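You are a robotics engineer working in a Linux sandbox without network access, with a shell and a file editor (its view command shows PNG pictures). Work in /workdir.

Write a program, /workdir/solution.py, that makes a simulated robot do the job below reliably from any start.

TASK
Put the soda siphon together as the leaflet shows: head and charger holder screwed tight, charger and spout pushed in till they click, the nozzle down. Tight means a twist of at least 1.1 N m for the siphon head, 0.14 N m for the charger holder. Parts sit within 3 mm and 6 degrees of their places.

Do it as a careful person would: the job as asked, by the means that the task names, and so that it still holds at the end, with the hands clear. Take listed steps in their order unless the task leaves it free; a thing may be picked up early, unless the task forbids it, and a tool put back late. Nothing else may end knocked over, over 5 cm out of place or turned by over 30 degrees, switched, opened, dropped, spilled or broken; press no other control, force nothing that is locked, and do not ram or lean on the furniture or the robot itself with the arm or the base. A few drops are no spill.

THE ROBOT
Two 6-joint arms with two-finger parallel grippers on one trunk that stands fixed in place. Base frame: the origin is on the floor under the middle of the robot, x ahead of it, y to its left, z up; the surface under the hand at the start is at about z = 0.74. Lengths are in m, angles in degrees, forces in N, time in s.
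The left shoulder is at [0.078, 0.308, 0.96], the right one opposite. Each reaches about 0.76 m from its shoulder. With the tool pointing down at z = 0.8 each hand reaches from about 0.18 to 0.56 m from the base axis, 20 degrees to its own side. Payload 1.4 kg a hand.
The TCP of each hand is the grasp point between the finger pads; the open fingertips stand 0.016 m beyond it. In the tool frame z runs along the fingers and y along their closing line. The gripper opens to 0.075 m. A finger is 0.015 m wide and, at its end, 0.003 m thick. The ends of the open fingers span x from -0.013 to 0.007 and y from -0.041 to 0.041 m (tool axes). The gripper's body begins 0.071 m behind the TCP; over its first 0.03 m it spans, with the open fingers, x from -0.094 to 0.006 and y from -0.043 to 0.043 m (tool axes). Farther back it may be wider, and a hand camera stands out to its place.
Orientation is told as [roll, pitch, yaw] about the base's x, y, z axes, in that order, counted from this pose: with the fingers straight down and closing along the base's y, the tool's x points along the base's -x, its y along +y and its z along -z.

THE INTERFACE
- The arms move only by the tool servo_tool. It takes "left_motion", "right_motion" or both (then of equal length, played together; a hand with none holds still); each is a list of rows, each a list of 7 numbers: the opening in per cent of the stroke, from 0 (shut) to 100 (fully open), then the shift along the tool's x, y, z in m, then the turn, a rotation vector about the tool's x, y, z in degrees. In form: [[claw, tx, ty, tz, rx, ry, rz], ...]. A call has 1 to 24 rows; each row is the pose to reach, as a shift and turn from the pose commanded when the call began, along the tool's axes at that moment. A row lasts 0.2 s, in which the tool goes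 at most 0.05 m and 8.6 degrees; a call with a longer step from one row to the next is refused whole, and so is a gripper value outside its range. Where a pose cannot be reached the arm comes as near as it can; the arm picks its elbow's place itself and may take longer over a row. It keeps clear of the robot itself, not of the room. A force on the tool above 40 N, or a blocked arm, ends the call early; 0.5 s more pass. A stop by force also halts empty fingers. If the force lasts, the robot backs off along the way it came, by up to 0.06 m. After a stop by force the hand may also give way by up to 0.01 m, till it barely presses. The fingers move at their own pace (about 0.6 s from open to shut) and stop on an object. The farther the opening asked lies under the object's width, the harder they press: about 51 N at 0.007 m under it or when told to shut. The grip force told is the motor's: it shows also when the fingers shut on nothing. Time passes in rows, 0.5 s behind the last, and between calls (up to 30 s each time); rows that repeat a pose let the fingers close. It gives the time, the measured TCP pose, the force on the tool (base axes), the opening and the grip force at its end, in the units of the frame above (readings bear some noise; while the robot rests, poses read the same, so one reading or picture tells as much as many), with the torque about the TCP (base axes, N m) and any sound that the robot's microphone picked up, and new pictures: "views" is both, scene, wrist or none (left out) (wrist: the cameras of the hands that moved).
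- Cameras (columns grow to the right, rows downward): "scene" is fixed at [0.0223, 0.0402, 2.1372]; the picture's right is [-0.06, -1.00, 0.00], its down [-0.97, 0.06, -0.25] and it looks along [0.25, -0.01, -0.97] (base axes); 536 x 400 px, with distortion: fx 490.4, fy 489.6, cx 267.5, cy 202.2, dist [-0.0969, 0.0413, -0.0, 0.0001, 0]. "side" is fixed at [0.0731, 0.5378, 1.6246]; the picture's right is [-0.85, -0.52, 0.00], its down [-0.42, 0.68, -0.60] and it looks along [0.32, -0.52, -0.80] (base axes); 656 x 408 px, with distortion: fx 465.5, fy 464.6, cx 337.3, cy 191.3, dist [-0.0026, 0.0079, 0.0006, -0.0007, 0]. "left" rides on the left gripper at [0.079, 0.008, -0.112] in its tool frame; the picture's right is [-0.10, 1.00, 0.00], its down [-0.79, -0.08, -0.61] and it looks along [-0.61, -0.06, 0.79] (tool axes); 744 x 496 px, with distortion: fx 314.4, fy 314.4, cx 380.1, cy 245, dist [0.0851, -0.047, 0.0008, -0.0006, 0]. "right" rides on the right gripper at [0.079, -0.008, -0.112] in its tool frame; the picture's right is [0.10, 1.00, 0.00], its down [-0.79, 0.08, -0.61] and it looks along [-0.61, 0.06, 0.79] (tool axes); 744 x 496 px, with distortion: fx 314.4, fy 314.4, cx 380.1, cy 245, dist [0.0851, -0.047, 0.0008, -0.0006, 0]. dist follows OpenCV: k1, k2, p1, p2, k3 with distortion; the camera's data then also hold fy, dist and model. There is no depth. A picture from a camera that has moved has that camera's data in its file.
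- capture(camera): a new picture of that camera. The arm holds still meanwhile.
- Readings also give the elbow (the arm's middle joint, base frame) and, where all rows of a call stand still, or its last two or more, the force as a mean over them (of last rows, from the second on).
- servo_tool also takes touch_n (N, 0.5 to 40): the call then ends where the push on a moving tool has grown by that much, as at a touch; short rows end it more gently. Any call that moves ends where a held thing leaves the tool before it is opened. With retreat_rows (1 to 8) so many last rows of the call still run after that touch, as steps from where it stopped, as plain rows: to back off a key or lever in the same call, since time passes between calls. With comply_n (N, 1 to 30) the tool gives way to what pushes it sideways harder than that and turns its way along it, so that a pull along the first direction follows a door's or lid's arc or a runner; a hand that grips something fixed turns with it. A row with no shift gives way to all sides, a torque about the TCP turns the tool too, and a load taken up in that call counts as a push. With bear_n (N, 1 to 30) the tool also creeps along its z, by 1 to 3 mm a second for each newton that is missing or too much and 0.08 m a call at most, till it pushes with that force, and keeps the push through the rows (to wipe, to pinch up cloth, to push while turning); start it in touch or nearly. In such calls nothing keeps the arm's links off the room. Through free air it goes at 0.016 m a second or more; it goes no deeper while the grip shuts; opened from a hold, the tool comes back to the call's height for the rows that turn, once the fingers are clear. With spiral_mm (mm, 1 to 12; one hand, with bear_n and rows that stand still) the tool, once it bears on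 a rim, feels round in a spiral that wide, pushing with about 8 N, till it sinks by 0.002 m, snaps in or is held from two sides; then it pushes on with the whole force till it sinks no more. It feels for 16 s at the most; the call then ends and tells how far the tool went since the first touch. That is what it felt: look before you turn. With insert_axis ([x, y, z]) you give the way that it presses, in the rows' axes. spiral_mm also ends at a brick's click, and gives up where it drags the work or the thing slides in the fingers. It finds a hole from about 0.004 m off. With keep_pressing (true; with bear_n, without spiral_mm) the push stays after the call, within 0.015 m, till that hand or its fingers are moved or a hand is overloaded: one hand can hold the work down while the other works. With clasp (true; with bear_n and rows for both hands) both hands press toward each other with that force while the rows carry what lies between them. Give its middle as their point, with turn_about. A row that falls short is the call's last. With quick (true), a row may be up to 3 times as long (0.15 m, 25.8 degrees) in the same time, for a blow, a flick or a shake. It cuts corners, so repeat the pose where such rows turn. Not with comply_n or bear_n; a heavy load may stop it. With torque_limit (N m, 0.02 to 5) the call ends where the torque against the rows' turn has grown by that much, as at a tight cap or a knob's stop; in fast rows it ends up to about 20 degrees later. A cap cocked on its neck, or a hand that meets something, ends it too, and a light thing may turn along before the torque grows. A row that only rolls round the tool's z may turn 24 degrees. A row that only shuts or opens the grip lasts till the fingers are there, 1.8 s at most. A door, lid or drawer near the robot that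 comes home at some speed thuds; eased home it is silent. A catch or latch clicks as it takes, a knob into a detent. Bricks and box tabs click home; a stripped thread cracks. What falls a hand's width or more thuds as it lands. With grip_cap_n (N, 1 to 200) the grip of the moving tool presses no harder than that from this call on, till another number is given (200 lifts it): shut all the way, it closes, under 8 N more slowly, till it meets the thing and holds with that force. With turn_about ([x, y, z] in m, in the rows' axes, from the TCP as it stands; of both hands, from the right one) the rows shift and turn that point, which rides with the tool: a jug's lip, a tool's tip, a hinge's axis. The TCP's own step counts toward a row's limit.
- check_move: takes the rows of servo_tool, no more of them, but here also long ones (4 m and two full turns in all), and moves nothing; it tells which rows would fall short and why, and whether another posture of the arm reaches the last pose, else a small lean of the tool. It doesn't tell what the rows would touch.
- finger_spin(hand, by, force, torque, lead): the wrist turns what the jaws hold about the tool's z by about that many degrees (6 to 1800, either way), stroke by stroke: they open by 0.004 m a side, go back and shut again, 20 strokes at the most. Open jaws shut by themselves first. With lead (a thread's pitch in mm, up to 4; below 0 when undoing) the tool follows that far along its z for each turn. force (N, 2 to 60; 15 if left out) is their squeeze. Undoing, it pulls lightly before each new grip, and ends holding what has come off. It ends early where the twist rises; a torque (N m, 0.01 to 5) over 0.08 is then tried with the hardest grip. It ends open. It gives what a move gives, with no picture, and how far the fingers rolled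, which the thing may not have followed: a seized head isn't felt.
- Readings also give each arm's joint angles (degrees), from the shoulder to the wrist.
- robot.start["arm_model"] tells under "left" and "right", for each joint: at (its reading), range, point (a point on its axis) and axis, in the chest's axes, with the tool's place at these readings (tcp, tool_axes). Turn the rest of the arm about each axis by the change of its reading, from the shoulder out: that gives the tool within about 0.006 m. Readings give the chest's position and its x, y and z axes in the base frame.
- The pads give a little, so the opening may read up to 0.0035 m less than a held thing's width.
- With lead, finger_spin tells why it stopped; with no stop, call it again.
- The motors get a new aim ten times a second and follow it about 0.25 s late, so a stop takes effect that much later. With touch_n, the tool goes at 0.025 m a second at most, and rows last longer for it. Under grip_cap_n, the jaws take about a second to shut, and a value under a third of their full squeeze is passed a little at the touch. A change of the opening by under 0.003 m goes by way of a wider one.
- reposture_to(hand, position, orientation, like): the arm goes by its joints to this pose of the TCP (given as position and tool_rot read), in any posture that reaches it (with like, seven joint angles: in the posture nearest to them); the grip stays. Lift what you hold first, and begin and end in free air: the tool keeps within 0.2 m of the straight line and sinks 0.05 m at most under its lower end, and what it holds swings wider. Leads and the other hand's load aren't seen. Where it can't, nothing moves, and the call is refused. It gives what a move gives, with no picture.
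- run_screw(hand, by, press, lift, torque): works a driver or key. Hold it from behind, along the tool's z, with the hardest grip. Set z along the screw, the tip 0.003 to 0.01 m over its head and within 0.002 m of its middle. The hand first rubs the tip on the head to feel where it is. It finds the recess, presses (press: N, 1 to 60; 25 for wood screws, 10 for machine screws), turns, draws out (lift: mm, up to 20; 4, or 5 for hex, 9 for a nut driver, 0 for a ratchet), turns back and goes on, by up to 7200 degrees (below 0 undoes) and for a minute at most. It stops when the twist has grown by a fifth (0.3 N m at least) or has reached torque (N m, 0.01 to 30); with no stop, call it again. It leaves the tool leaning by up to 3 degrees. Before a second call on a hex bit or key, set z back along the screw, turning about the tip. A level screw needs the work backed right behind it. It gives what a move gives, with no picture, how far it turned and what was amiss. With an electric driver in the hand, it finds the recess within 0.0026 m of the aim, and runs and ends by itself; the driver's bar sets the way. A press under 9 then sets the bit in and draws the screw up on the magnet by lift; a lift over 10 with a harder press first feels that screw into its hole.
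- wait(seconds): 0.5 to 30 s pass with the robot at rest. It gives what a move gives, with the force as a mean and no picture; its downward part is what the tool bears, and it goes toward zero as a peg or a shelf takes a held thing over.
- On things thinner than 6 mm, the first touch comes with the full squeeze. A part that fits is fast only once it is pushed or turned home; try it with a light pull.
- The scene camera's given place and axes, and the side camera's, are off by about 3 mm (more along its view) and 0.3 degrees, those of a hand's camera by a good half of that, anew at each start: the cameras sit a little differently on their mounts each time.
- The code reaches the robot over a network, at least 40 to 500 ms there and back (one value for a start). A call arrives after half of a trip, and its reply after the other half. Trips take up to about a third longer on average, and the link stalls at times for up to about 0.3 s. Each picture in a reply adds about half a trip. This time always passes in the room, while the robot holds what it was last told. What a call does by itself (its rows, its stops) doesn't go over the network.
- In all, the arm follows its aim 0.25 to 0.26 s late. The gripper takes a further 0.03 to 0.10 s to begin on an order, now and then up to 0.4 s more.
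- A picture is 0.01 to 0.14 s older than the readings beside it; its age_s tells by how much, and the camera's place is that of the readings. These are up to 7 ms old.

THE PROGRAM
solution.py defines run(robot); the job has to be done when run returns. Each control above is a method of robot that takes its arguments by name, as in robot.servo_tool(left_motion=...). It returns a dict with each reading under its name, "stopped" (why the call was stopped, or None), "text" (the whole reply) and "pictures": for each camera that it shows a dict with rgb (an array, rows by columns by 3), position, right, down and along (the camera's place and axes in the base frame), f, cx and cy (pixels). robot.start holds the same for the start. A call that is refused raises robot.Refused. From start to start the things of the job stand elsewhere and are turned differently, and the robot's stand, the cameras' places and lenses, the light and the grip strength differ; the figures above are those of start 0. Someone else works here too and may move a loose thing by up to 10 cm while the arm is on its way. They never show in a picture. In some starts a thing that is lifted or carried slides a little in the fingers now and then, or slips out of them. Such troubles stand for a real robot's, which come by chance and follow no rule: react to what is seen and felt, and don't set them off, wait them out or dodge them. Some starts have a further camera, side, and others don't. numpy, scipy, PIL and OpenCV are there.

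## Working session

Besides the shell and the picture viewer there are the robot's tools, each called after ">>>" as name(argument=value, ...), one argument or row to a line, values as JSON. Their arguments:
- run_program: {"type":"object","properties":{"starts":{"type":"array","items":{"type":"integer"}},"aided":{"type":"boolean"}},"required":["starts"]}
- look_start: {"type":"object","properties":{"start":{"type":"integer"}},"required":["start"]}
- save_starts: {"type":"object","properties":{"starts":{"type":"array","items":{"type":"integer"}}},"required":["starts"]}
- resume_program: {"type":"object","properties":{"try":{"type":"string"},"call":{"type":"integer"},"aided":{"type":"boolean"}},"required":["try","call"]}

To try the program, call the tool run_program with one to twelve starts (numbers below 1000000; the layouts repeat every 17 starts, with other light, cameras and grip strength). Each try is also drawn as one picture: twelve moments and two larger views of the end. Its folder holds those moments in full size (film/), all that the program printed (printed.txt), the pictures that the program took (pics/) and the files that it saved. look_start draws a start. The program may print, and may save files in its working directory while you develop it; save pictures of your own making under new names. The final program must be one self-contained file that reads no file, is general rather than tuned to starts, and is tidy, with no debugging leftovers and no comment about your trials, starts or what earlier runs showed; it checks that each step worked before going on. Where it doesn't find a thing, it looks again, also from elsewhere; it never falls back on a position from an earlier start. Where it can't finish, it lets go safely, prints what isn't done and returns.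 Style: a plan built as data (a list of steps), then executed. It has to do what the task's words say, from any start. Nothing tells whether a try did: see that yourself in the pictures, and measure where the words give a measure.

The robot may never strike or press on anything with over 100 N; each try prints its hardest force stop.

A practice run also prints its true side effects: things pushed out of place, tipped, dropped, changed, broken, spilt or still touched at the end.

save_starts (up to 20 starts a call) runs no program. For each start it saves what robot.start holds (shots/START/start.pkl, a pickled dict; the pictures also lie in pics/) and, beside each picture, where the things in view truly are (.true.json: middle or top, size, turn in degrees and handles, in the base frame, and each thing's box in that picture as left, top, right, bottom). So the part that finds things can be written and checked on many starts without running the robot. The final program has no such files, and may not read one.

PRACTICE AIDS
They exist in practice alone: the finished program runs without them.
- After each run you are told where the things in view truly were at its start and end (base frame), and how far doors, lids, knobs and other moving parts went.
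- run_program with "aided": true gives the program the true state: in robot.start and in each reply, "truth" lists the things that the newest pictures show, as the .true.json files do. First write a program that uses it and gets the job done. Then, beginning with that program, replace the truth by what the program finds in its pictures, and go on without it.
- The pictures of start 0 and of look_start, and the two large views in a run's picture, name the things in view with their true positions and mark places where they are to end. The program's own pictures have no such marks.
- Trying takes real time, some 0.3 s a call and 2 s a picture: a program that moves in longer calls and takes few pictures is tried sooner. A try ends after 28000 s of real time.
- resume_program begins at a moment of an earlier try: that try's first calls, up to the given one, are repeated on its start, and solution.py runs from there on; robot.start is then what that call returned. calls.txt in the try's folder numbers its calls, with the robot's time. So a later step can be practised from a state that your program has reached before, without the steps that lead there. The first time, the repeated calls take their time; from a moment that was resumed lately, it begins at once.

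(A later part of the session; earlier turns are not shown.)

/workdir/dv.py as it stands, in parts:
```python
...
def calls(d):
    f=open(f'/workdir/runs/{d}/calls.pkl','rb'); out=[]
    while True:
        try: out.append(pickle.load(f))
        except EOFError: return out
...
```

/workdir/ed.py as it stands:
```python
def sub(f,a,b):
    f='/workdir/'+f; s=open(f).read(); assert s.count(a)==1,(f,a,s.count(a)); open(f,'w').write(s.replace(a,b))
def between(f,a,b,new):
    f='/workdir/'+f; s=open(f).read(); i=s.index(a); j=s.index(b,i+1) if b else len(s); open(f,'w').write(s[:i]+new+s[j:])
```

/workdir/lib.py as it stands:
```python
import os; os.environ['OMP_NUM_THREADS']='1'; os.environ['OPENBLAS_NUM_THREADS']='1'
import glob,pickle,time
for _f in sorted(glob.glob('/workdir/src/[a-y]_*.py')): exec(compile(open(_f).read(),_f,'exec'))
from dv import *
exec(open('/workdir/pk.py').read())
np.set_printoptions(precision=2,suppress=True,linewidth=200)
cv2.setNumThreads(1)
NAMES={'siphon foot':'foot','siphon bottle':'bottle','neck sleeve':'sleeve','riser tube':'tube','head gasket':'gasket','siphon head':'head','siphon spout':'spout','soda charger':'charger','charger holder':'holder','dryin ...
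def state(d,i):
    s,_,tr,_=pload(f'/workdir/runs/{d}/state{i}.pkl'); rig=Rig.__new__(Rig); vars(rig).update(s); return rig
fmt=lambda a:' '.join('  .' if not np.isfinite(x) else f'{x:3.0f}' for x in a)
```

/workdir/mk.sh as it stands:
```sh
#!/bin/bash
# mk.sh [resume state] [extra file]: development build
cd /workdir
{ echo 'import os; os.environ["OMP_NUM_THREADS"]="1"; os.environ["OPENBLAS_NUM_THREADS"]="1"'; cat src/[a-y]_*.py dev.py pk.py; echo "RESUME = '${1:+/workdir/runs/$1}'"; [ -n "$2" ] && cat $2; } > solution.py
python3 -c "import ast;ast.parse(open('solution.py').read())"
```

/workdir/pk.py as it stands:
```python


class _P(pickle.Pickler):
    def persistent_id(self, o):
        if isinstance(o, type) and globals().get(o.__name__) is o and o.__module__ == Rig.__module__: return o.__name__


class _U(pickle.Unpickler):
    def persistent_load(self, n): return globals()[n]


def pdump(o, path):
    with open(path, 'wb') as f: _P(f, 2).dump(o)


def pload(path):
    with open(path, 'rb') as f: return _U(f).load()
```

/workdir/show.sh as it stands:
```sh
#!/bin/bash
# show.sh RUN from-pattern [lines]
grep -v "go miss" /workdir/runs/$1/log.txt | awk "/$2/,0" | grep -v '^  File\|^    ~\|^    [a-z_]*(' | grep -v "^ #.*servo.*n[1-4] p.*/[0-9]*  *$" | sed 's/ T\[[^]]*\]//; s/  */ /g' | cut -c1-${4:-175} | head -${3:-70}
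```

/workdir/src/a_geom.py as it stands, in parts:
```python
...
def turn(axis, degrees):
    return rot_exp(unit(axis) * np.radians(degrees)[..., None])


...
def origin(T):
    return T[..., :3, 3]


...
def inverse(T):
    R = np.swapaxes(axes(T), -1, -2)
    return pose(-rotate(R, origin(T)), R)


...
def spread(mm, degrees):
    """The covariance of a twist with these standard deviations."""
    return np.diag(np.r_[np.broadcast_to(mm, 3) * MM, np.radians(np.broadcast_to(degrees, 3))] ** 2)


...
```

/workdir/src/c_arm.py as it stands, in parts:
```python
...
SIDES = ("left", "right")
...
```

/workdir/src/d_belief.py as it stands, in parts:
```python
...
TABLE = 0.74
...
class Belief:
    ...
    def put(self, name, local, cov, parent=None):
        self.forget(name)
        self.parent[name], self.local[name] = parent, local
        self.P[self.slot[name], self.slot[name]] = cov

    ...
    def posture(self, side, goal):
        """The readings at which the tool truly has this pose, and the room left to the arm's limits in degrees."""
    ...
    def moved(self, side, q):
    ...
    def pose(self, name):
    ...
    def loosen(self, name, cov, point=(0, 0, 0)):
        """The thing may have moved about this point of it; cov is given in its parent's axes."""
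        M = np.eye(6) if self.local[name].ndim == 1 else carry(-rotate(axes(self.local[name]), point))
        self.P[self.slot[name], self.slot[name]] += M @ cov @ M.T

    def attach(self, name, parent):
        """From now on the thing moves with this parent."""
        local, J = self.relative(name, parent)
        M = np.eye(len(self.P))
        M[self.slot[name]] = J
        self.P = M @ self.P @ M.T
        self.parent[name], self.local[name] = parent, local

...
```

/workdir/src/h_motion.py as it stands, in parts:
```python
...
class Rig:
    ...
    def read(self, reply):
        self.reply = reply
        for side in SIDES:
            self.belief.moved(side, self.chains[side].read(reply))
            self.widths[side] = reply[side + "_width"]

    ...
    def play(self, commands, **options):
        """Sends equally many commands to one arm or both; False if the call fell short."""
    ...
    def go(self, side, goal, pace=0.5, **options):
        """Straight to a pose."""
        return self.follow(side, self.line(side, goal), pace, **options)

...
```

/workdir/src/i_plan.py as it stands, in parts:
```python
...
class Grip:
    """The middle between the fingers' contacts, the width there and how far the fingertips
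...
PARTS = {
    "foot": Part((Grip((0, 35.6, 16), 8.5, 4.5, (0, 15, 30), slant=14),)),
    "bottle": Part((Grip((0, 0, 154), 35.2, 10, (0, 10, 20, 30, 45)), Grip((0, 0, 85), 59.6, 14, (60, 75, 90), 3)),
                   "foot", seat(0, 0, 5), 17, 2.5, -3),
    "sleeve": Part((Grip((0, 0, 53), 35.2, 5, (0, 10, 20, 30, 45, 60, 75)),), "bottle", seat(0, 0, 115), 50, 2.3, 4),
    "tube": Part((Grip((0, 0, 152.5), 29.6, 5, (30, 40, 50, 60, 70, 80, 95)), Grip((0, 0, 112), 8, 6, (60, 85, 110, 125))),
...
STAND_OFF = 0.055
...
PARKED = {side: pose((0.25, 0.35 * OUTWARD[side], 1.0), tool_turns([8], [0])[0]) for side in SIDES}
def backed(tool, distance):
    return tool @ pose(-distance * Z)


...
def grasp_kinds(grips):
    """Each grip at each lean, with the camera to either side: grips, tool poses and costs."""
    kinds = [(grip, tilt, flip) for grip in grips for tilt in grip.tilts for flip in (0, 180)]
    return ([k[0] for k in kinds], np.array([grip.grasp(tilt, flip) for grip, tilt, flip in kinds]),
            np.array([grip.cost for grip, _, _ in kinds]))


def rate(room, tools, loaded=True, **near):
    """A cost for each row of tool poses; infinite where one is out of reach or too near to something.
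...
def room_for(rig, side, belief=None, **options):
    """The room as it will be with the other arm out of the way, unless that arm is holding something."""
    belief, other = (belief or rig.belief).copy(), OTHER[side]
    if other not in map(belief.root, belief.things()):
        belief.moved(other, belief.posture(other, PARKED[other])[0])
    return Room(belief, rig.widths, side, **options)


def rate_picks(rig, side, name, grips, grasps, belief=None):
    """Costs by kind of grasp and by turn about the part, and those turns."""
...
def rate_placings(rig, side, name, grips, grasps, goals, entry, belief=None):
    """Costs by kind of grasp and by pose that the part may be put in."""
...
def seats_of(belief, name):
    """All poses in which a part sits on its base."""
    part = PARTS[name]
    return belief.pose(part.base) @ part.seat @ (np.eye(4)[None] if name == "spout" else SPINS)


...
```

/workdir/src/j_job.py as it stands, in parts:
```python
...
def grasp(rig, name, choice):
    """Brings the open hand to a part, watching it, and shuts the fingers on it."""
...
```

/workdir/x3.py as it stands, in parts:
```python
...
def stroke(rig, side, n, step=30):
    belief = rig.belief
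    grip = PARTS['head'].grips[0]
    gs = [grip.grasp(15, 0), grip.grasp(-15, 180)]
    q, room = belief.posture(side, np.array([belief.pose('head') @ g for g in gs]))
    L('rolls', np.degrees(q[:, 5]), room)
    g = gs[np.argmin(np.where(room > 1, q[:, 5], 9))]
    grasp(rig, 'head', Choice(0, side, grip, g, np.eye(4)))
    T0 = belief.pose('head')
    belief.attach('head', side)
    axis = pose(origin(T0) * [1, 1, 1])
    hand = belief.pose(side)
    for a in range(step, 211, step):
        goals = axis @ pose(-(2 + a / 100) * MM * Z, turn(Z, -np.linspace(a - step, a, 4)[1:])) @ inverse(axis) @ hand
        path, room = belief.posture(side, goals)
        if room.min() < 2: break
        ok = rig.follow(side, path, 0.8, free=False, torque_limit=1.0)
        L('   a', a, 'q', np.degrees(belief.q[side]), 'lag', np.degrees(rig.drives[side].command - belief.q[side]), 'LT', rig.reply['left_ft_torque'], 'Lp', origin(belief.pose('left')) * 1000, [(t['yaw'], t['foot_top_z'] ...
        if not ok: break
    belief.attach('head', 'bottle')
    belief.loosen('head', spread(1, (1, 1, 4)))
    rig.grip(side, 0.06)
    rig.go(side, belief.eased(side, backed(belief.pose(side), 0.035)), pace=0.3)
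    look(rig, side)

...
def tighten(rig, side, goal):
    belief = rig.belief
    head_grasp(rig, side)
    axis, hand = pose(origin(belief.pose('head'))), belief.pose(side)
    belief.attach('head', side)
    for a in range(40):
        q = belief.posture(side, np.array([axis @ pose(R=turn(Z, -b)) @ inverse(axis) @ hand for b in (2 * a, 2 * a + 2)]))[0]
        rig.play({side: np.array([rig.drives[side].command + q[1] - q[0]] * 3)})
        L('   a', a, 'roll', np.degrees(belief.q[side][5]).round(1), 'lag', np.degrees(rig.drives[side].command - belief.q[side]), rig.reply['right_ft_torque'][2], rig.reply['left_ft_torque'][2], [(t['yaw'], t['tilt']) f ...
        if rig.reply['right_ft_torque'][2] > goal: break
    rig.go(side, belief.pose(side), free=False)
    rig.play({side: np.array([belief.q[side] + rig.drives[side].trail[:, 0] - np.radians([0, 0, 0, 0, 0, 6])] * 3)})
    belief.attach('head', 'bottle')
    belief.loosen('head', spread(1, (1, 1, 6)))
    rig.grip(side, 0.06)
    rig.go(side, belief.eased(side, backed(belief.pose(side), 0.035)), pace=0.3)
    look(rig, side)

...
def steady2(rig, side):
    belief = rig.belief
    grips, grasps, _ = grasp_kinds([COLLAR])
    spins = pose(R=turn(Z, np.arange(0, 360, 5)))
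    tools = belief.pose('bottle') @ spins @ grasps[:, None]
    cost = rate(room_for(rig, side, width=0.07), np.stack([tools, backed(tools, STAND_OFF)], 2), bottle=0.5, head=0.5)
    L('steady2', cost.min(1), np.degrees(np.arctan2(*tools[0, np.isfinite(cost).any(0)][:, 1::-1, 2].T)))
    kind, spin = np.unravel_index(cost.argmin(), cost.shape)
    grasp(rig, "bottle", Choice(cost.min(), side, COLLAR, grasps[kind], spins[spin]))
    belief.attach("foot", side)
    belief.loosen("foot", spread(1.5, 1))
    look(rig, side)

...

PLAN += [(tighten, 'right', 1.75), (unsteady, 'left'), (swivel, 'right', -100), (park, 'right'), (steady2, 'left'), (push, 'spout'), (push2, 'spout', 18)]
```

```bash
cd /workdir; python3 - <<'E'
from lib import *
for n,name,kw,r,q in calls('018_start9'):
    if n>370: print(n,r['clock'],'L',r['left_width'],r['left_grip_force'],np.array(r['left_position'])*1000,r['left_tool_rot'],r['left_ft_torque'][2],'R',r['right_width'],r['right_force'],r['right_ft_torque'][2], r['right_position'][2])
E
python3 - <<'E'
import pickle,glob
for f in sorted(glob.glob('/workdir/runs/01[0-5]*/log.txt')):
    import re
    g=[int(x) for x in re.findall(r'w\d+\.\d/(\d+)',open(f).read())]
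    print(f[14:-8],max(g,default=0),end='; ')
E
```

```text
371 615.3 L 0.0586 57.7 [298.5 -44.8 850.3] [21.8, 79.9, 82.5] 0.0 R 0.0559 [0.3, -1.6, 2.8] 0.03 0.9551
372 616.5 L 0.0586 57.5 [298.5 -44.8 850.3] [21.6, 79.9, 82.3] 0.03 R 0.0559 [-1.1, -3.4, 2.1] 0.05 0.9552
373 617.7 L 0.0586 57.7 [298.5 -44.8 850.3] [21.6, 79.9, 82.3] 0.04 R 0.0559 [1.3, -1.5, 3.3] 0.03 0.9551
374 619.0 L 0.0586 57.7 [298.5 -44.8 850.3] [21.7, 79.9, 82.4] 0.06 R 0.0556 [1.7, 0.0, 5.4] 0.03 0.955
375 620.2 L 0.0586 57.7 [298.6 -44.7 850.3] [22.0, 79.9, 82.7] 0.0 R 0.0347 [1.9, 0.7, 4.8] 0.07 0.9549
376 621.4 L 0.0586 58.1 [298.6 -44.7 850.3] [21.9, 79.9, 82.6] -0.22 R 0.0347 [1.8, -1.7, 4.6] 0.3 0.9549
377 622.8 L 0.0586 57.6 [298.3 -44.6 850.3] [21.0, 80.0, 81.7] -0.51 R 0.0347 [4.6, 1.5, 6.5] 0.63 0.9546
378 624.0 L 0.0586 57.5 [298.1 -44.4 850.3] [20.3, 80.1, 80.9] -0.85 R 0.0347 [2.5, -0.6, 5.1] 0.96 0.9548
379 625.2 L 0.0586 57.9 [297.7 -44.6 850.6] [19.7, 80.1, 80.4] -0.96 R 0.0347 [3.9, 1.5, 6.6] 1.08 0.9547
380 626.4 L 0.0586 57.5 [297.6 -44.5 850.6] [19.7, 80.1, 80.3] -0.94 R 0.0348 [4.1, 1.1, 6.5] 1.0 0.9547
381 627.7 L 0.0586 58.0 [297.6 -44.5 850.6] [19.7, 80.1, 80.4] -0.74 R 0.0344 [5.2, 1.6, 7.1] 0.91 0.9547
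382 628.9 L 0.0586 57.8 [297.6 -44.6 850.6] [20.1, 80.1, 80.8] -0.3 R 0.0343 [3.8, 3.0, 6.9] 0.39 0.9546
383 630.1 L 0.0586 58.1 [297.6 -44.5 850.5] [20.4, 80.1, 81.0] -0.51 R 0.034 [4.2, 1.3, 6.9] 0.58 0.9545
384 631.3 L 0.0586 58.5 [297.6 -44.5 850.5] [20.4, 80.1, 81.1] -0.64 R 0.034 [4.6, 2.5, 6.9] 0.74 0.9546
385 632.5 L 0.0586 57.9 [297.5 -44.5 850.5] [20.2, 80.1, 80.8] -0.79 R 0.0339 [3.3, 0.1, 6.1] 0.9 0.9545
386 633.8 L 0.0586 58.3 [297.5 -44.5 850.6] [19.9, 80.2, 80.5] -0.96 R 0.0339 [3.9, 0.0, 6.0] 1.08 0.9545
387 635.0 L 0.0586 58.1 [297.2 -44.5 850.6] [18.9, 80.2, 79.5] -1.02 R 0.0341 [3.2, 0.3, 6.8] 1.15 0.9544
388 636.2 L 0.0586 57.7 [297.2 -44.5 850.6] [19.0, 80.3, 79.6] -1.16 R 0.0341 [4.4, 1.5, 6.9] 1.31 0.9544
389 637.4 L 0.0586 57.7 [297.1 -44.5 850.6] [19.0, 80.3, 79.6] -1.25 R 0.0342 [3.8, 1.7, 7.4] 1.4 0.9544
390 638.7 L 0.0586 57.4 [297.  -44.4 850.7] [18.7, 80.3, 79.2] -1.29 R 0.0342 [4.8, 0.6, 8.2] 1.45 0.9545
391 639.9 L 0.0586 57.8 [296.8 -44.4 850.7] [17.9, 80.4, 78.5] -1.22 R 0.0343 [3.3, 1.2, 7.8] 1.48 0.9544
392 641.1 L 0.0586 57.8 [296.7 -44.4 850.7] [18.0, 80.4, 78.5] -1.3 R 0.0343 [4.0, 0.4, 7.8] 1.45 0.9544
393 642.4 L 0.0586 57.7 [296.6 -44.5 850.7] [17.9, 80.4, 78.4] -1.34 R 0.0343 [3.2, -0.1, 6.4] 1.53 0.9544
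394 643.6 L 0.0586 57.4 [296.7 -44.4 850.4] [18.0, 80.4, 78.5] -1.27 R 0.0345 [3.6, 0.7, 5.8] 1.42 0.9544
395 644.8 L 0.0586 57.8 [296.7 -44.4 850.4] [18.3, 80.3, 78.8] -1.2 R 0.0347 [4.5, 2.2, 8.6] 1.36 0.9542
396 646.0 L 0.0586 58.2 [296.7 -44.5 850.3] [18.3, 80.3, 78.8] -1.0 R 0.0348 [3.2, 2.0, 8.0] 1.13 0.9541
397 647.2 L 0.0586 58.2 [296.7 -44.4 850.3] [18.6, 80.3, 79.1] -0.96 R 0.0346 [3.1, 2.0, 7.9] 1.08 0.9541
398 648.5 L 0.0586 57.7 [296.7 -44.4 850.3] [18.6, 80.3, 79.1] -1.09 R 0.0346 [4.3, 2.3, 6.9] 1.23 0.9541
399 649.7 L 0.0586 58.3 [296.6 -44.4 850.3] [18.6, 80.4, 79.1] -1.11 R 0.0348 [3.3, 1.1, 7.8] 1.24 0.9543
400 650.9 L 0.0586 58.0 [296.6 -44.4 850.3] [18.7, 80.4, 79.1] -1.2 R 0.0348 [4.2, 1.3, 7.7] 1.34 0.9543
401 652.1 L 0.0586 57.9 [296.4 -44.4 850.3] [18.2, 80.4, 78.7] -1.34 R 0.0348 [5.0, 0.7, 7.4] 1.5 0.9541
402 653.4 L 0.0589 58.5 [296.2 -44.4 850.4] [17.8, 80.5, 78.2] -1.24 R 0.035 [4.3, 0.2, 6.7] 1.62 0.9542
403 654.6 L 0.059 57.7 [295.7 -44.6 850.3] [16.7, 80.5, 77.0] -1.4 R 0.035 [2.9, 0.6, 6.1] 1.63 0.9542
404 655.8 L 0.0588 58.4 [294.9 -44.9 850.3] [16.1, 80.5, 76.4] -1.33 R 0.035 [2.9, -0.2, 5.7] 1.6 0.9542
405 657.1 L 0.0588 57.9 [294.4 -45.1 850.4] [16.0, 80.6, 76.2] -1.4 R 0.035 [2.6, 0.3, 6.1] 1.69 0.954
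406 658.3 L 0.0588 58.2 [294.2 -45.4 850.4] [16.2, 80.6, 76.3] -1.5 R 0.035 [1.8, -0.5, 5.2] 1.72 0.9541
407 659.5 L 0.0588 57.7 [294.  -45.5 850.3] [16.0, 80.6, 76.1] -1.69 R 0.035 [4.1, 0.6, 6.0] 1.84 0.954
408 660.7 L 0.0588 57.9 [294.  -45.5 850.4] [16.0, 80.6, 76.1] -1.69 R 0.035 [3.1, 0.2, 7.3] 1.84 0.954
010_start9 0; 011_start9 0; 012_start9 0; 013_start1 50; 013_start4 53; 013_start9 59; 014_start10 51; 014_start6 57; 014_start9 59; 015_start10 50; 015_start9 59; 
```

```bash
cd /workdir
python3 - <<'E'
from ed import *
sub('x3.py',"for b in (2 * a, 2 * a + 2)","for b in (5 * a, 5 * a + 5)")
sub('x3.py',"""    rig.go(side, belief.pose(side), free=False)
    rig.play({side: np.array([belief.q[side] + rig.drives[side].trail[:, 0] - np.radians([0, 0, 0, 0, 0, 6])] * 3)})
    belief.attach('head', 'bottle')
    belief.loosen('head', spread(1, (1, 1, 6)))""","""    rig.play({side: np.linspace(rig.drives[side].command, belief.q[side] + rig.drives[side].trail[:, 0] - np.radians([0, 0, 0, 0, 0, 4]), 5)})
    belief.local['head'] = local @ pose(R=turn(Z, -5))
    belief.loosen('head', spread(1, (1, 1, 6)))""")
sub('x3.py',"""    belief.attach('head', side)
    for a in range(40):""","""    local = belief.local['head']
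    for a in range(40):""")
sub('x3.py',"'right', 1.75)","'right', 1.55)")
E
./mk.sh 017_start9/state15.pkl x3.py
```

```text
(no output)
```

>>> resume_program(
  try="017_start9",
  call=364,
  aided=true,
)

```text
start 9: the program ran to its end; ended at 701 s after 63 calls; force stops 0; side effects: siphon head is still touched; siphon spout is still touched; picture: runs/019_start9/film.png
truly, at the start (base frame, m): siphon foot middle [0.353, -0.092, 0.751], turned -178.0 degrees; siphon bottle middle [0.427, 0.233, 0.822], turned 85.0 degrees; neck sleeve middle [0.356, 0.059, 0.768], turned 2.0 degrees; riser tube middle [0.474, 0.074, 0.75], turned 96.0 degrees; head gasket middle [0.452, 0.011, 0.743], turned -97.0 degrees; siphon head middle [0.501, -0.13, 0.774], turned -139.0 degrees; siphon spout middle [0.392, -0.32, 0.778], turned -90.0 degrees; soda charger middle [0.494, -0.406, 0.772], turned 161.0 degrees; charger holder middle [0.327, -0.415, 0.777], turned 116.0 degrees; ice block middle [0.31, 0.47, 0.757], turned -96.0 degrees; drying block middle [0.39, -0.27, 0.76], turned -90.0 degrees; gold strainer lid middle [0.415, 0.43, 0.764], turned -90.0 degrees; ice dish middle [0.31, 0.5, 0.744], turned -90.0 degrees; ice block middle [0.31, 0.53, 0.757], turned -82.0 degrees; gold shaker tin middle [0.415, 0.535, 0.795], turned -90.0 degrees; gold shaker cap middle [0.51, 0.43, 0.751], turned -90.0 degrees
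truly, at the end (base frame, m): siphon foot middle [0.286, -0.056, 0.751], turned -96.0 degrees; siphon bottle middle [0.29, -0.055, 0.829], turned -105.0 degrees; siphon head middle [0.302, -0.076, 0.934], turned -108.0 degrees; siphon spout middle [0.394, -0.32, 0.82], turned -91.0 degrees; soda charger middle [0.494, -0.406, 0.772], turned 161.0 degrees; charger holder middle [0.327, -0.415, 0.777], turned 116.0 degrees; drying block middle [0.39, -0.269, 0.76], turned -90.0 degrees; garnish tin middle [0.295, -0.59, 0.752], turned -90.0 degrees; syrup flask middle [0.365, -0.676, 0.751], turned -93.0 degrees; leaflet middle [0.694, -0.07, 0.873], turned -90.0 degrees; gin flask middle [0.225, -0.674, 0.751], turned -86.0 degrees
FAILED 20 push ['spout'] Trouble('the spout cannot be put down as it is held')
```

```bash
cd /workdir; grep "   a \|== \|Trouble\|Error\|steady2\|swivel\|choice\|in hand\| on \|lined" runs/019_start9/log.txt | grep -v "foot on\|sleeve on\|tube on\|gasket on\|bottle on\|foot in" | sed 's/  */ /g' | cut -c1-200 | head -90
```

```text
== step 15 tighten ['right', 1.55] after call 364 real 0s cpu 1
 a 0 roll -82.1 lag [ 0.1 0.5 1.4 -2. 0.3 5. ] 0.88 -0.74 [(32.0, 0), (28.0, 0)] None
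 a 1 roll -77.2 lag [ 0. 0.4 1.5 -2. 0.3 5.3] 0.85 -0.8 [(32.0, 0), (28.0, 0)] None
 a 2 roll -69.7 lag [-0. 0.3 1.5 -1.7 0. 3. ] 0.53 -0.45 [(32.0, 0), (28.0, 0)] None
 a 3 roll -66.7 lag [ 0. 0.6 1.2 -1.6 0.5 5. ] 0.84 -0.77 [(32.0, 0), (28.0, 0)] None
 a 4 roll -63.9 lag [-0. 0.6 1.2 -1.9 0.9 7.3] 1.22 -1.15 [(31.0, 0), (28.0, 0)] None
 a 5 roll -60.0 lag [-0.2 0.4 1.4 -2.2 1. 8.5] 1.45 -1.3 [(28.0, 0), (28.0, 0)] None
 a 6 roll -54.1 lag [-0.3 0.6 1.1 -1.6 1.1 7.6] 1.29 -1.17 [(27.0, 0), (27.0, 0)] None
 a 7 roll -48.1 lag [-0.2 0.3 1.6 -1.5 1.1 6.6] 1.1 -1.0 [(27.0, 0), (27.0, 0)] None
 a 8 roll -42.5 lag [-0.2 0.5 1.3 -1.2 0.9 6. ] 0.98 -0.89 [(27.0, 0), (27.0, 0)] None
 a 9 roll -40.3 lag [-0.2 0.5 1.2 -1.3 1.6 8.7] 1.42 -1.23 [(26.0, 0), (27.0, 0)] None
 a 10 roll -36.1 lag [-0.3 0.3 1.5 -1.3 1.8 9.5] 1.53 -1.23 [(23.0, 1), (25.0, 1)] None
 a 11 roll -32.2 lag [-0.4 0.3 1.5 -1. 2. 10.4] 1.71 -1.39 [(19.0, 1), (22.0, 1)] None
 head on bottle [ -0.1 1.5 153.5] tilt 1.1 yaw 20 true [0.311, -0.033, 0.932] z[0.897, 0.968] tilt 1 yaw 19.0
== step 16 unsteady ['left'] after call 388 real 81s cpu 2
 head on bottle [ -0.4 0.9 154.1] tilt 0.1 yaw 20 true [0.309, -0.035, 0.932] z[0.898, 0.967] tilt 0 yaw 19.0
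== step 17 swivel ['right', -100] after call 391 real 86s cpu 2
swivel 120.70816438298384 20.02932293832258
 head on bottle [ 0.7 0. 154.1] tilt 0.8 yaw -100 true [0.304, -0.078, 0.932] z[0.898, 0.967] tilt 0 yaw -101.0
== step 18 park ['right'] after call 401 real 108s cpu 3
 head on bottle [ 0.7 0. 154.1] tilt 0.8 yaw -100 true [0.304, -0.078, 0.932] z[0.898, 0.967] tilt 0 yaw -101.0
== step 19 steady2 ['left'] after call 403 real 111s cpu 3
steady2 [1.1 2. 1.2 inf 1.4 inf] [-117.2 -102.2 -97.2 -92.2 -87.2 -82.2 -77.2 -72.2 -67.2 -62.2 -57.2]
 head on bottle [ 0.4 -0.2 153.7] tilt 0.5 yaw -100 true [0.303, -0.076, 0.934] z[0.896, 0.971] tilt 3 yaw -108.0
== step 20 push ['spout'] after call 416 real 131s cpu 6
choice inf 0.0 [-1. 0. 0.]
 spout in hand [-18.5 -0.2 9.8] ax [ 0.8 -2.5 -57.2] to seat [ 193.9 -239. -115.5] 3.0deg sd [3.9 5.1 5.5] ERR [1.7 2.6 0.9] tilt 3/90
 tool = hover(rig, side, name, choice.grip, part.base, seats, part.entry)
 raise Trouble(f"the {name} cannot be put down as it is held")
<run_path>.Trouble: the spout cannot be put down as it is held
 head on bottle [ 0.4 -0.2 153.7] tilt 0.5 yaw -100 true [0.302, -0.076, 0.934] z[0.896, 0.971] tilt 3 yaw -108.0
 spout on right [-18.5 -0.2 9.8] tilt 177.4 yaw -1 true [0.394, -0.32, 0.82] z[0.802, 0.838] tilt 90 yaw -91.0
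```

```bash
cd /workdir; ./show.sh 019_start9 "step 19" 22 200; ls runs/019_start9/*.jpg | tail -8; python3 - <<'E'
import cv2,numpy as np,glob
f=sorted(glob.glob('/workdir/runs/019_start9/v4*.jpg'))
ims=[cv2.resize(cv2.imread(x),(744,496)) for x in f if 404<=int(x[-7:-4])<=416]
ims+= [cv2.resize(cv2.imread('/workdir/runs/019_start9/film.png')[600:,52:588],(744,496))]
cv2.imwrite('/workdir/v/a.jpg',np.vstack([np.hstack(ims[:2]),np.hstack(ims[2:4])]))
E
```

```text
== step 19 steady2 ['left'] after call 403 real 111s cpu 3
steady2 [1.1 2. 1.2 inf 1.4 inf] [-117.2 -102.2 -97.2 -92.2 -87.2 -82.2 -77.2 -72.2 -67.2 -62.2 -57.2]
 #404 668s servo l n5 p[332.3 1.4 979.4] F[-0.8 0.3 -1.2] w69.8/0 
 #405 673s servo l n24 p[265.5 -1.4 952.5] F[ 4.4 -1.5 1.3] w69.8/0 
 #406 675s servo l n9 p[ 279.5 4. 1008. ] F[ 4. -1.4 2.5] w69.8/0 
 #407 677s servo l n7 p[283. 4.9 919.2] F[0.2 0.5 3.1] w69.8/0 
 #408 LOOK l left+0.17/1 bott+0.52/2 hold+0.61/1 head+0.38/1
 #409 680s servo l n8 p[299.1 -31.1 906.8] F[-1.9 4.3 2.4] w69.8/0 
 #410 LOOK l left+0.18/1 bott+0.45/2 hold+0.65/1 head+0.31/1
 #411 682s servo l n5 p[304.7 -43.3 907.4] F[-1.6 4.5 2.3] w69.8/0 
 trim False in 3 miss [-0. -1.6 2.6] 0.5deg
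 #416 LOOK l left+0.19/1 bott?0.27/2 hold?0.11/1 head?0.23/2
 foot in hand [167.2 -2.7 39.4] ax [-55.7 0.5 -13.4]
 foot on left [167.2 -2.7 39.4] tilt 103.5 yaw 2 true [0.287, -0.056, 0.751] z[0.74, 0.762] tilt 0 yaw -96.0
 bottle on foot [-0.5 0.4 5.2] tilt 0.1 yaw -62 true [0.291, -0.055, 0.829] z[0.744, 0.914] tilt 3 yaw -105.0
 sleeve on bottle [ 1. 1. 115.3] tilt 0.4 yaw 46 true [0.3, -0.054, 0.888] z[0.86, 0.916] tilt 0 yaw 43.0
 tube on sleeve [ -3.5 -0.2 -93.6] tilt 1.4 yaw 80 true [0.299, -0.054, 0.851] z[0.766, 0.937] tilt 0 yaw 172.0
 gasket on tube [ -0.6 -1.1 154.4] tilt 0.6 yaw -55 true [0.299, -0.055, 0.924] z[0.921, 0.928] tilt 0 yaw 156.0
 head on bottle [ 0.4 -0.2 153.7] tilt 0.5 yaw -100 true [0.303, -0.076, 0.934] z[0.896, 0.971] tilt 3 yaw -108.0
== step 20 push ['spout'] after call 416 real 131s cpu 6
choice inf 0.0 [-1. 0. 0.]
 #417 690s servo r n11 p[ 406.2 -306.6 852.7] F[-5.9 -0.5 -0.4] w36.0/0 
runs/019_start9/v395.jpg
runs/019_start9/v401.jpg
runs/019_start9/v408.jpg
runs/019_start9/v410.jpg
runs/019_start9/v416.jpg
runs/019_start9/v418.jpg
runs/019_start9/v420.jpg
runs/019_start9/v427.jpg
```

View /workdir/v/a.jpg

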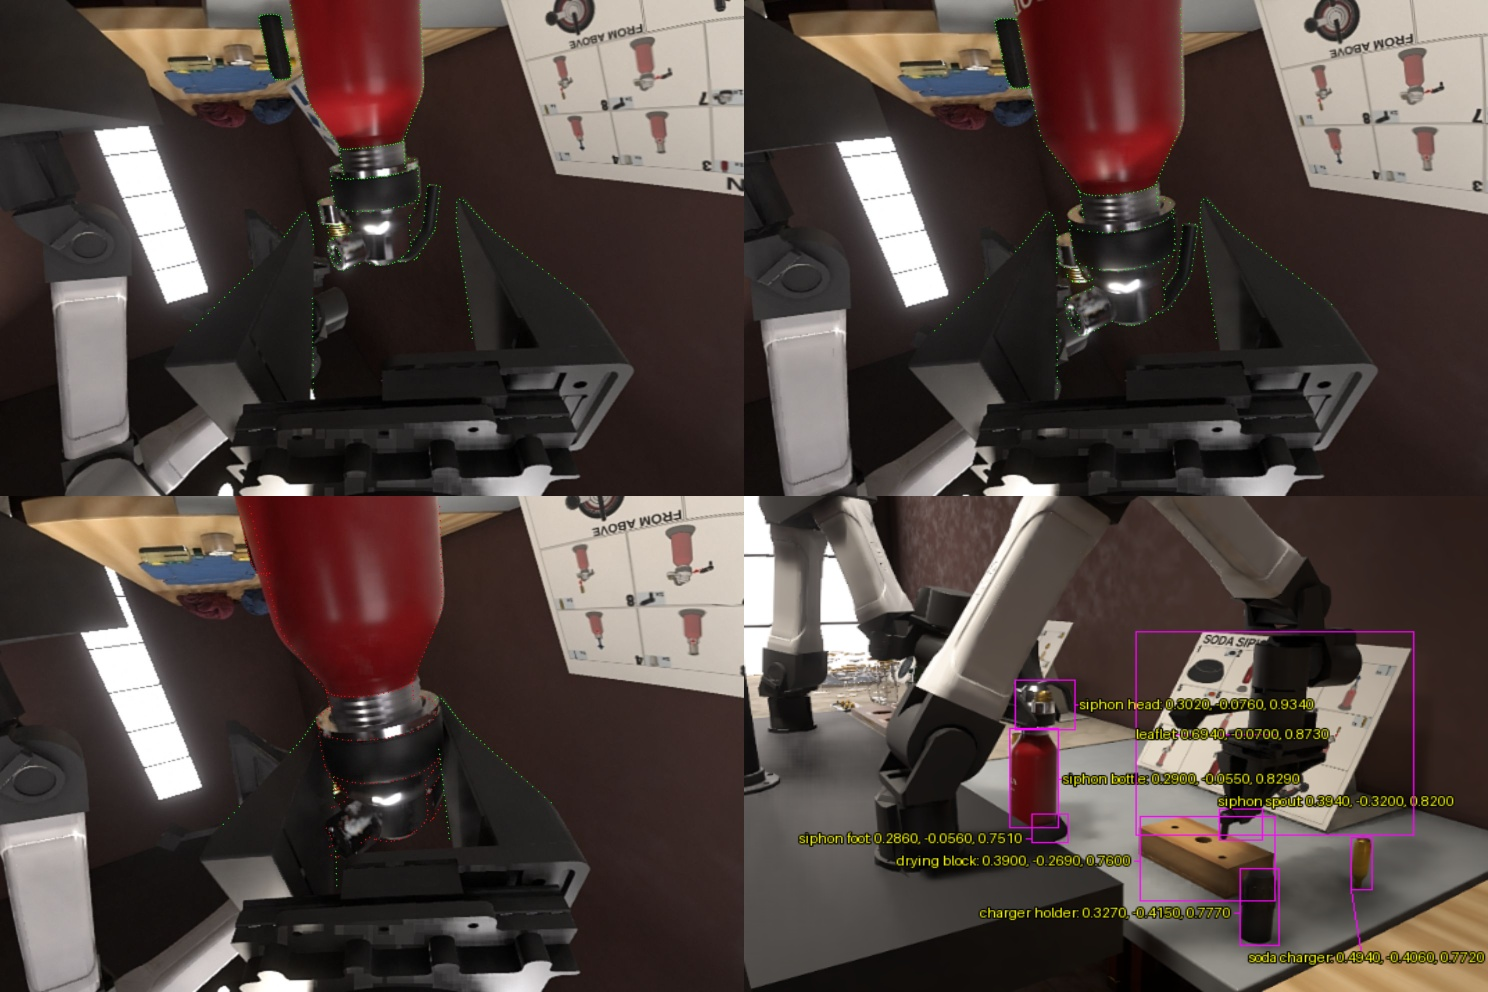

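```bash
cd /workdir; cat > t12.py <<'E'
from lib import *
import sys
rig=state('019_start9',18); b=rig.belief
for h in SIDES: b.moved(h,b.posture(h,PARKED[h])[0])
b.put('foot',pose((float(sys.argv[1]),float(sys.argv[2]),TABLE)),spread(1,1))
COLLAR=Grip((0,0,11),49.6,16,(70,76,82,88))
spins=pose(R=turn(Z,np.arange(0,360,5)))
for yaw in range(-180,180,20):
    T=b.pose('head'); b.local['head']=inverse(b.pose('bottle'))@pose(origin(T),turn(Z,yaw))
    line=f'{yaw:4d} '
    for n in ('spout','charger','holder'):
        grips,grasps,extra=grasp_kinds(PARTS[n].grips)
        for side in SIDES:
            c=rate_placings(rig,side,n,grips,grasps,seats_of(b,n),PARTS[n].entry).min(1)+extra
            if n=='spout': c=c+rate_picks(rig,side,n,grips,grasps)[0].min(1)*(side=='right')
            g=grasps[c.argmin()]
            line+=f"{n[:2]} {side[0]} {c.min():4.1f} t{np.degrees(np.arctan2(g[0,2],-g[2,2])):4.0f}{'F' if g[1,1]<0 else ' '}| "
    grasps=np.array([COLLAR.grasp(t,180) for t in COLLAR.tilts]); 
    if grasps[0][2,0]<0: grasps=np.array([COLLAR.grasp(t,0) for t in COLLAR.tilts])
    tools=b.pose('head')@spins@grasps[:,None]
    room=room_for(rig,'left',width=0.07)
    cost=rate(room,np.stack([tools,backed(tools,STAND_OFF)],2),bottle=2,head=3)
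    az=np.degrees(np.arctan2(*tools[0,np.isfinite(cost).any(0)][:,1::-1,2].T))
    print(line,f'collar {cost.min():.1f}',(az.min().round(),az.max().round(),len(az)) if len(az) else '')
E
python3 t12.py 0.30 -0.05 | sed 's/np.float64//g'
```

```text
-180 sp l  nan t   0 | sp r  inf t   0 | ch l  0.7 t  20 | ch r  0.7 t  20 | ho l  1.0 t  30 | ho r  1.0 t  30 |  collar 0.9 ((-130.0), (-115.0), 4)
-160 sp l  nan t   0 | sp r  3.9 t   0 | ch l  0.7 t  20 | ch r  0.7 t  20 | ho l  1.0 t  30 | ho r  1.0 t  30 |  collar 0.9 ((-130.0), (-115.0), 4)
-140 sp l  nan t   0 | sp r  3.5 t   0 | ch l  0.7 t  20 | ch r  0.7 t  20 | ho l  1.0 t  30 | ho r  1.0 t  30 |  collar 0.9 ((-130.0), (-115.0), 4)
-120 sp l  nan t   0 | sp r  3.5 t   0 | ch l  0.8 t  20 | ch r  0.7 t  20 | ho l  1.0 t  30 | ho r  1.0 t  30 |  collar 0.9 ((-125.0), (-115.0), 3)
-100 sp l  nan t   0 | sp r  1.2 t  15 | ch l  1.0 t  30 | ch r  0.7 t  20 | ho l  1.5 t  45 | ho r  1.0 t  30 |  collar inf 
 -80 sp l  nan t   0 | sp r  1.0 t  15 | ch l  1.0 t  30 | ch r  0.7 t  20 | ho l  1.5 t  45 | ho r  1.0 t  30 |  collar inf 
 -60 sp l  nan t   0 | sp r  1.0 t  15 | ch l  1.0 t  30 | ch r  0.7 t  20 | ho l  1.5 t  45 | ho r  1.0 t  30 |  collar 0.9 ((-130.0), (-115.0), 4)
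 -40 sp l  nan t   0 | sp r  1.0 t  15 | ch l  1.0 t  30 | ch r  0.7 t  20 | ho l  1.5 t  45 | ho r  1.0 t  30 |  collar 0.9 ((-130.0), (-115.0), 4)
 -20 sp l  nan t   0 | sp r  1.0 t  15 | ch l  1.0 t  30 | ch r  0.7 t  20 | ho l  1.5 t  45 | ho r  1.0 t  30 |  collar 0.9 ((-125.0), (-115.0), 3)
   0 sp l  nan t   0 | sp r  1.0 t  15 | ch l  1.0 t  20 | ch r  0.7 t  20 | ho l  1.1 t  30 | ho r  1.0 t  30 |  collar 5.8 ((-120.0), (-120.0), 1)
  20 sp l  nan t   0 | sp r  2.1 t  15 | ch l  0.7 t  20 | ch r  0.7 t  20 | ho l  1.0 t  30 | ho r  1.0 t  30 |  collar inf 
  40 sp l  nan t   0 | sp r  3.9 t   0 | ch l  0.7 t  20 | ch r  0.7 t  20 | ho l  1.0 t  30 | ho r  1.0 t  30 |  collar inf 
  60 sp l  nan t   0 | sp r  4.6 t -15 | ch l  0.7 t  20 | ch r  0.7 t  20 | ho l  1.0 t  30 | ho r  1.0 t  30 |  collar 5.8 ((-120.0), (-120.0), 1)
  80 sp l  nan t   0 | sp r  inf t   0 | ch l  0.7 t  20 | ch r  0.7 t  20 | ho l  1.0 t  30 | ho r  1.0 t  30 |  collar 5.8 ((-120.0), (-120.0), 1)
 100 sp l  nan t   0 | sp r  inf t   0 | ch l  0.7 t  20 | ch r  0.7 t  20 | ho l  1.0 t  30 | ho r  1.0 t  30 |  collar inf 
 120 sp l  nan t   0 | sp r  inf t   0 | ch l  0.7 t  20 | ch r  0.7 t  20 | ho l  1.0 t  30 | ho r  1.0 t  30 |  collar 5.8 ((-120.0), (-120.0), 1)
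 140 sp l  nan t   0 | sp r  inf t   0 | ch l  0.7 t  20 | ch r  0.7 t  20 | ho l  1.0 t  30 | ho r  1.0 t  30 |  collar 0.9 ((-130.0), (-120.0), 3)
 160 sp l  nan t   0 | sp r  inf t   0 | ch l  0.7 t  20 | ch r  0.7 t  20 | ho l  1.0 t  30 | ho r  1.0 t  30 |  collar 0.9 ((-130.0), (-115.0), 4)/workdir/t12.py:15: RuntimeWarning: invalid value encountered in multiply
  if n=='spout': c=c+rate_picks(rig,side,n,grips,grasps)[0].min(1)*(side=='right')
```

```bash
cd /workdir
python3 - <<'E'
from ed import *
sub('x3.py',"(swivel, 'right', -100)","(swivel, 'right', -38)")
sub('x3.py',"bottle=0.5, head=0.5)","bottle=2, head=3)\n    cost[grasps[:, 2, 0] < 0] = np.inf")
sub('x3.py',"(push2, 'spout', 18)]","(push2, 'spout', 18), (push, 'charger'), (push2, 'charger', 15)]")
E
./mk.sh 019_start9/state17.pkl x3.py
```

```text
(no output)
```

>>> resume_program(
  try="019_start9",
  call=391,
  aided=true,
)

```text
start 9: the program ran to its end; ended at 785 s after 113 calls; force stops 0; side effects: siphon head is still touched; picture: runs/020_start9/film.png
truly, at the start (base frame, m): siphon foot middle [0.353, -0.092, 0.751], turned -178.0 degrees; siphon bottle middle [0.427, 0.233, 0.822], turned 85.0 degrees; neck sleeve middle [0.356, 0.059, 0.768], turned 2.0 degrees; riser tube middle [0.474, 0.074, 0.75], turned 96.0 degrees; head gasket middle [0.452, 0.011, 0.743], turned -97.0 degrees; siphon head middle [0.501, -0.13, 0.774], turned -139.0 degrees; siphon spout middle [0.392, -0.32, 0.778], turned -90.0 degrees; soda charger middle [0.494, -0.406, 0.772], turned 161.0 degrees; charger holder middle [0.327, -0.415, 0.777], turned 116.0 degrees; ice block middle [0.31, 0.47, 0.757], turned -96.0 degrees; drying block middle [0.39, -0.27, 0.76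], turned -90.0 degrees; gold strainer lid middle [0.415, 0.43, 0.764], turned -90.0 degrees; ice dish middle [0.31, 0.5, 0.744], turned -90.0 degrees; ice block middle [0.31, 0.53, 0.757], turned -82.0 degrees; gold shaker tin middle [0.415, 0.535, 0.795], turned -90.0 degrees; gold shaker cap middle [0.51, 0.43, 0.751], turned -90.0 degrees
truly, at the end (base frame, m): siphon foot middle [0.296, -0.052, 0.751], turned -87.0 degrees; siphon bottle middle [0.296, -0.053, 0.828], turned -35.0 degrees; siphon head middle [0.32, -0.055, 0.932], turned -38.0 degrees; siphon spout middle [0.266, -0.092, 0.933], turned -38.0 degrees; soda charger middle [0.336, -0.086, 0.977], turned 159.0 degrees; charger holder middle [0.327, -0.415, 0.777], turned 116.0 degrees; drying block middle [0.391, -0.27, 0.76], turned -90.0 degrees; leaflet middle [0.694, -0.07, 0.873], turned -90.0 degrees
truly, parts that move: blue pizza box inner wall turns from 90 (shut) to 0 (open) degrees: 0 at the start, 0 to 0 on the way, 0 at the end; blue pizza box left front ear turns from 90 (shut) to 0 (open) degrees: -0 at the start, -0 to -0 on the way, -0 at the end; blue pizza box wall top turns from 90 (shut) to 0 (open) degrees: -0 at the start, -0 to -0 on the way, -0 at the end
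```

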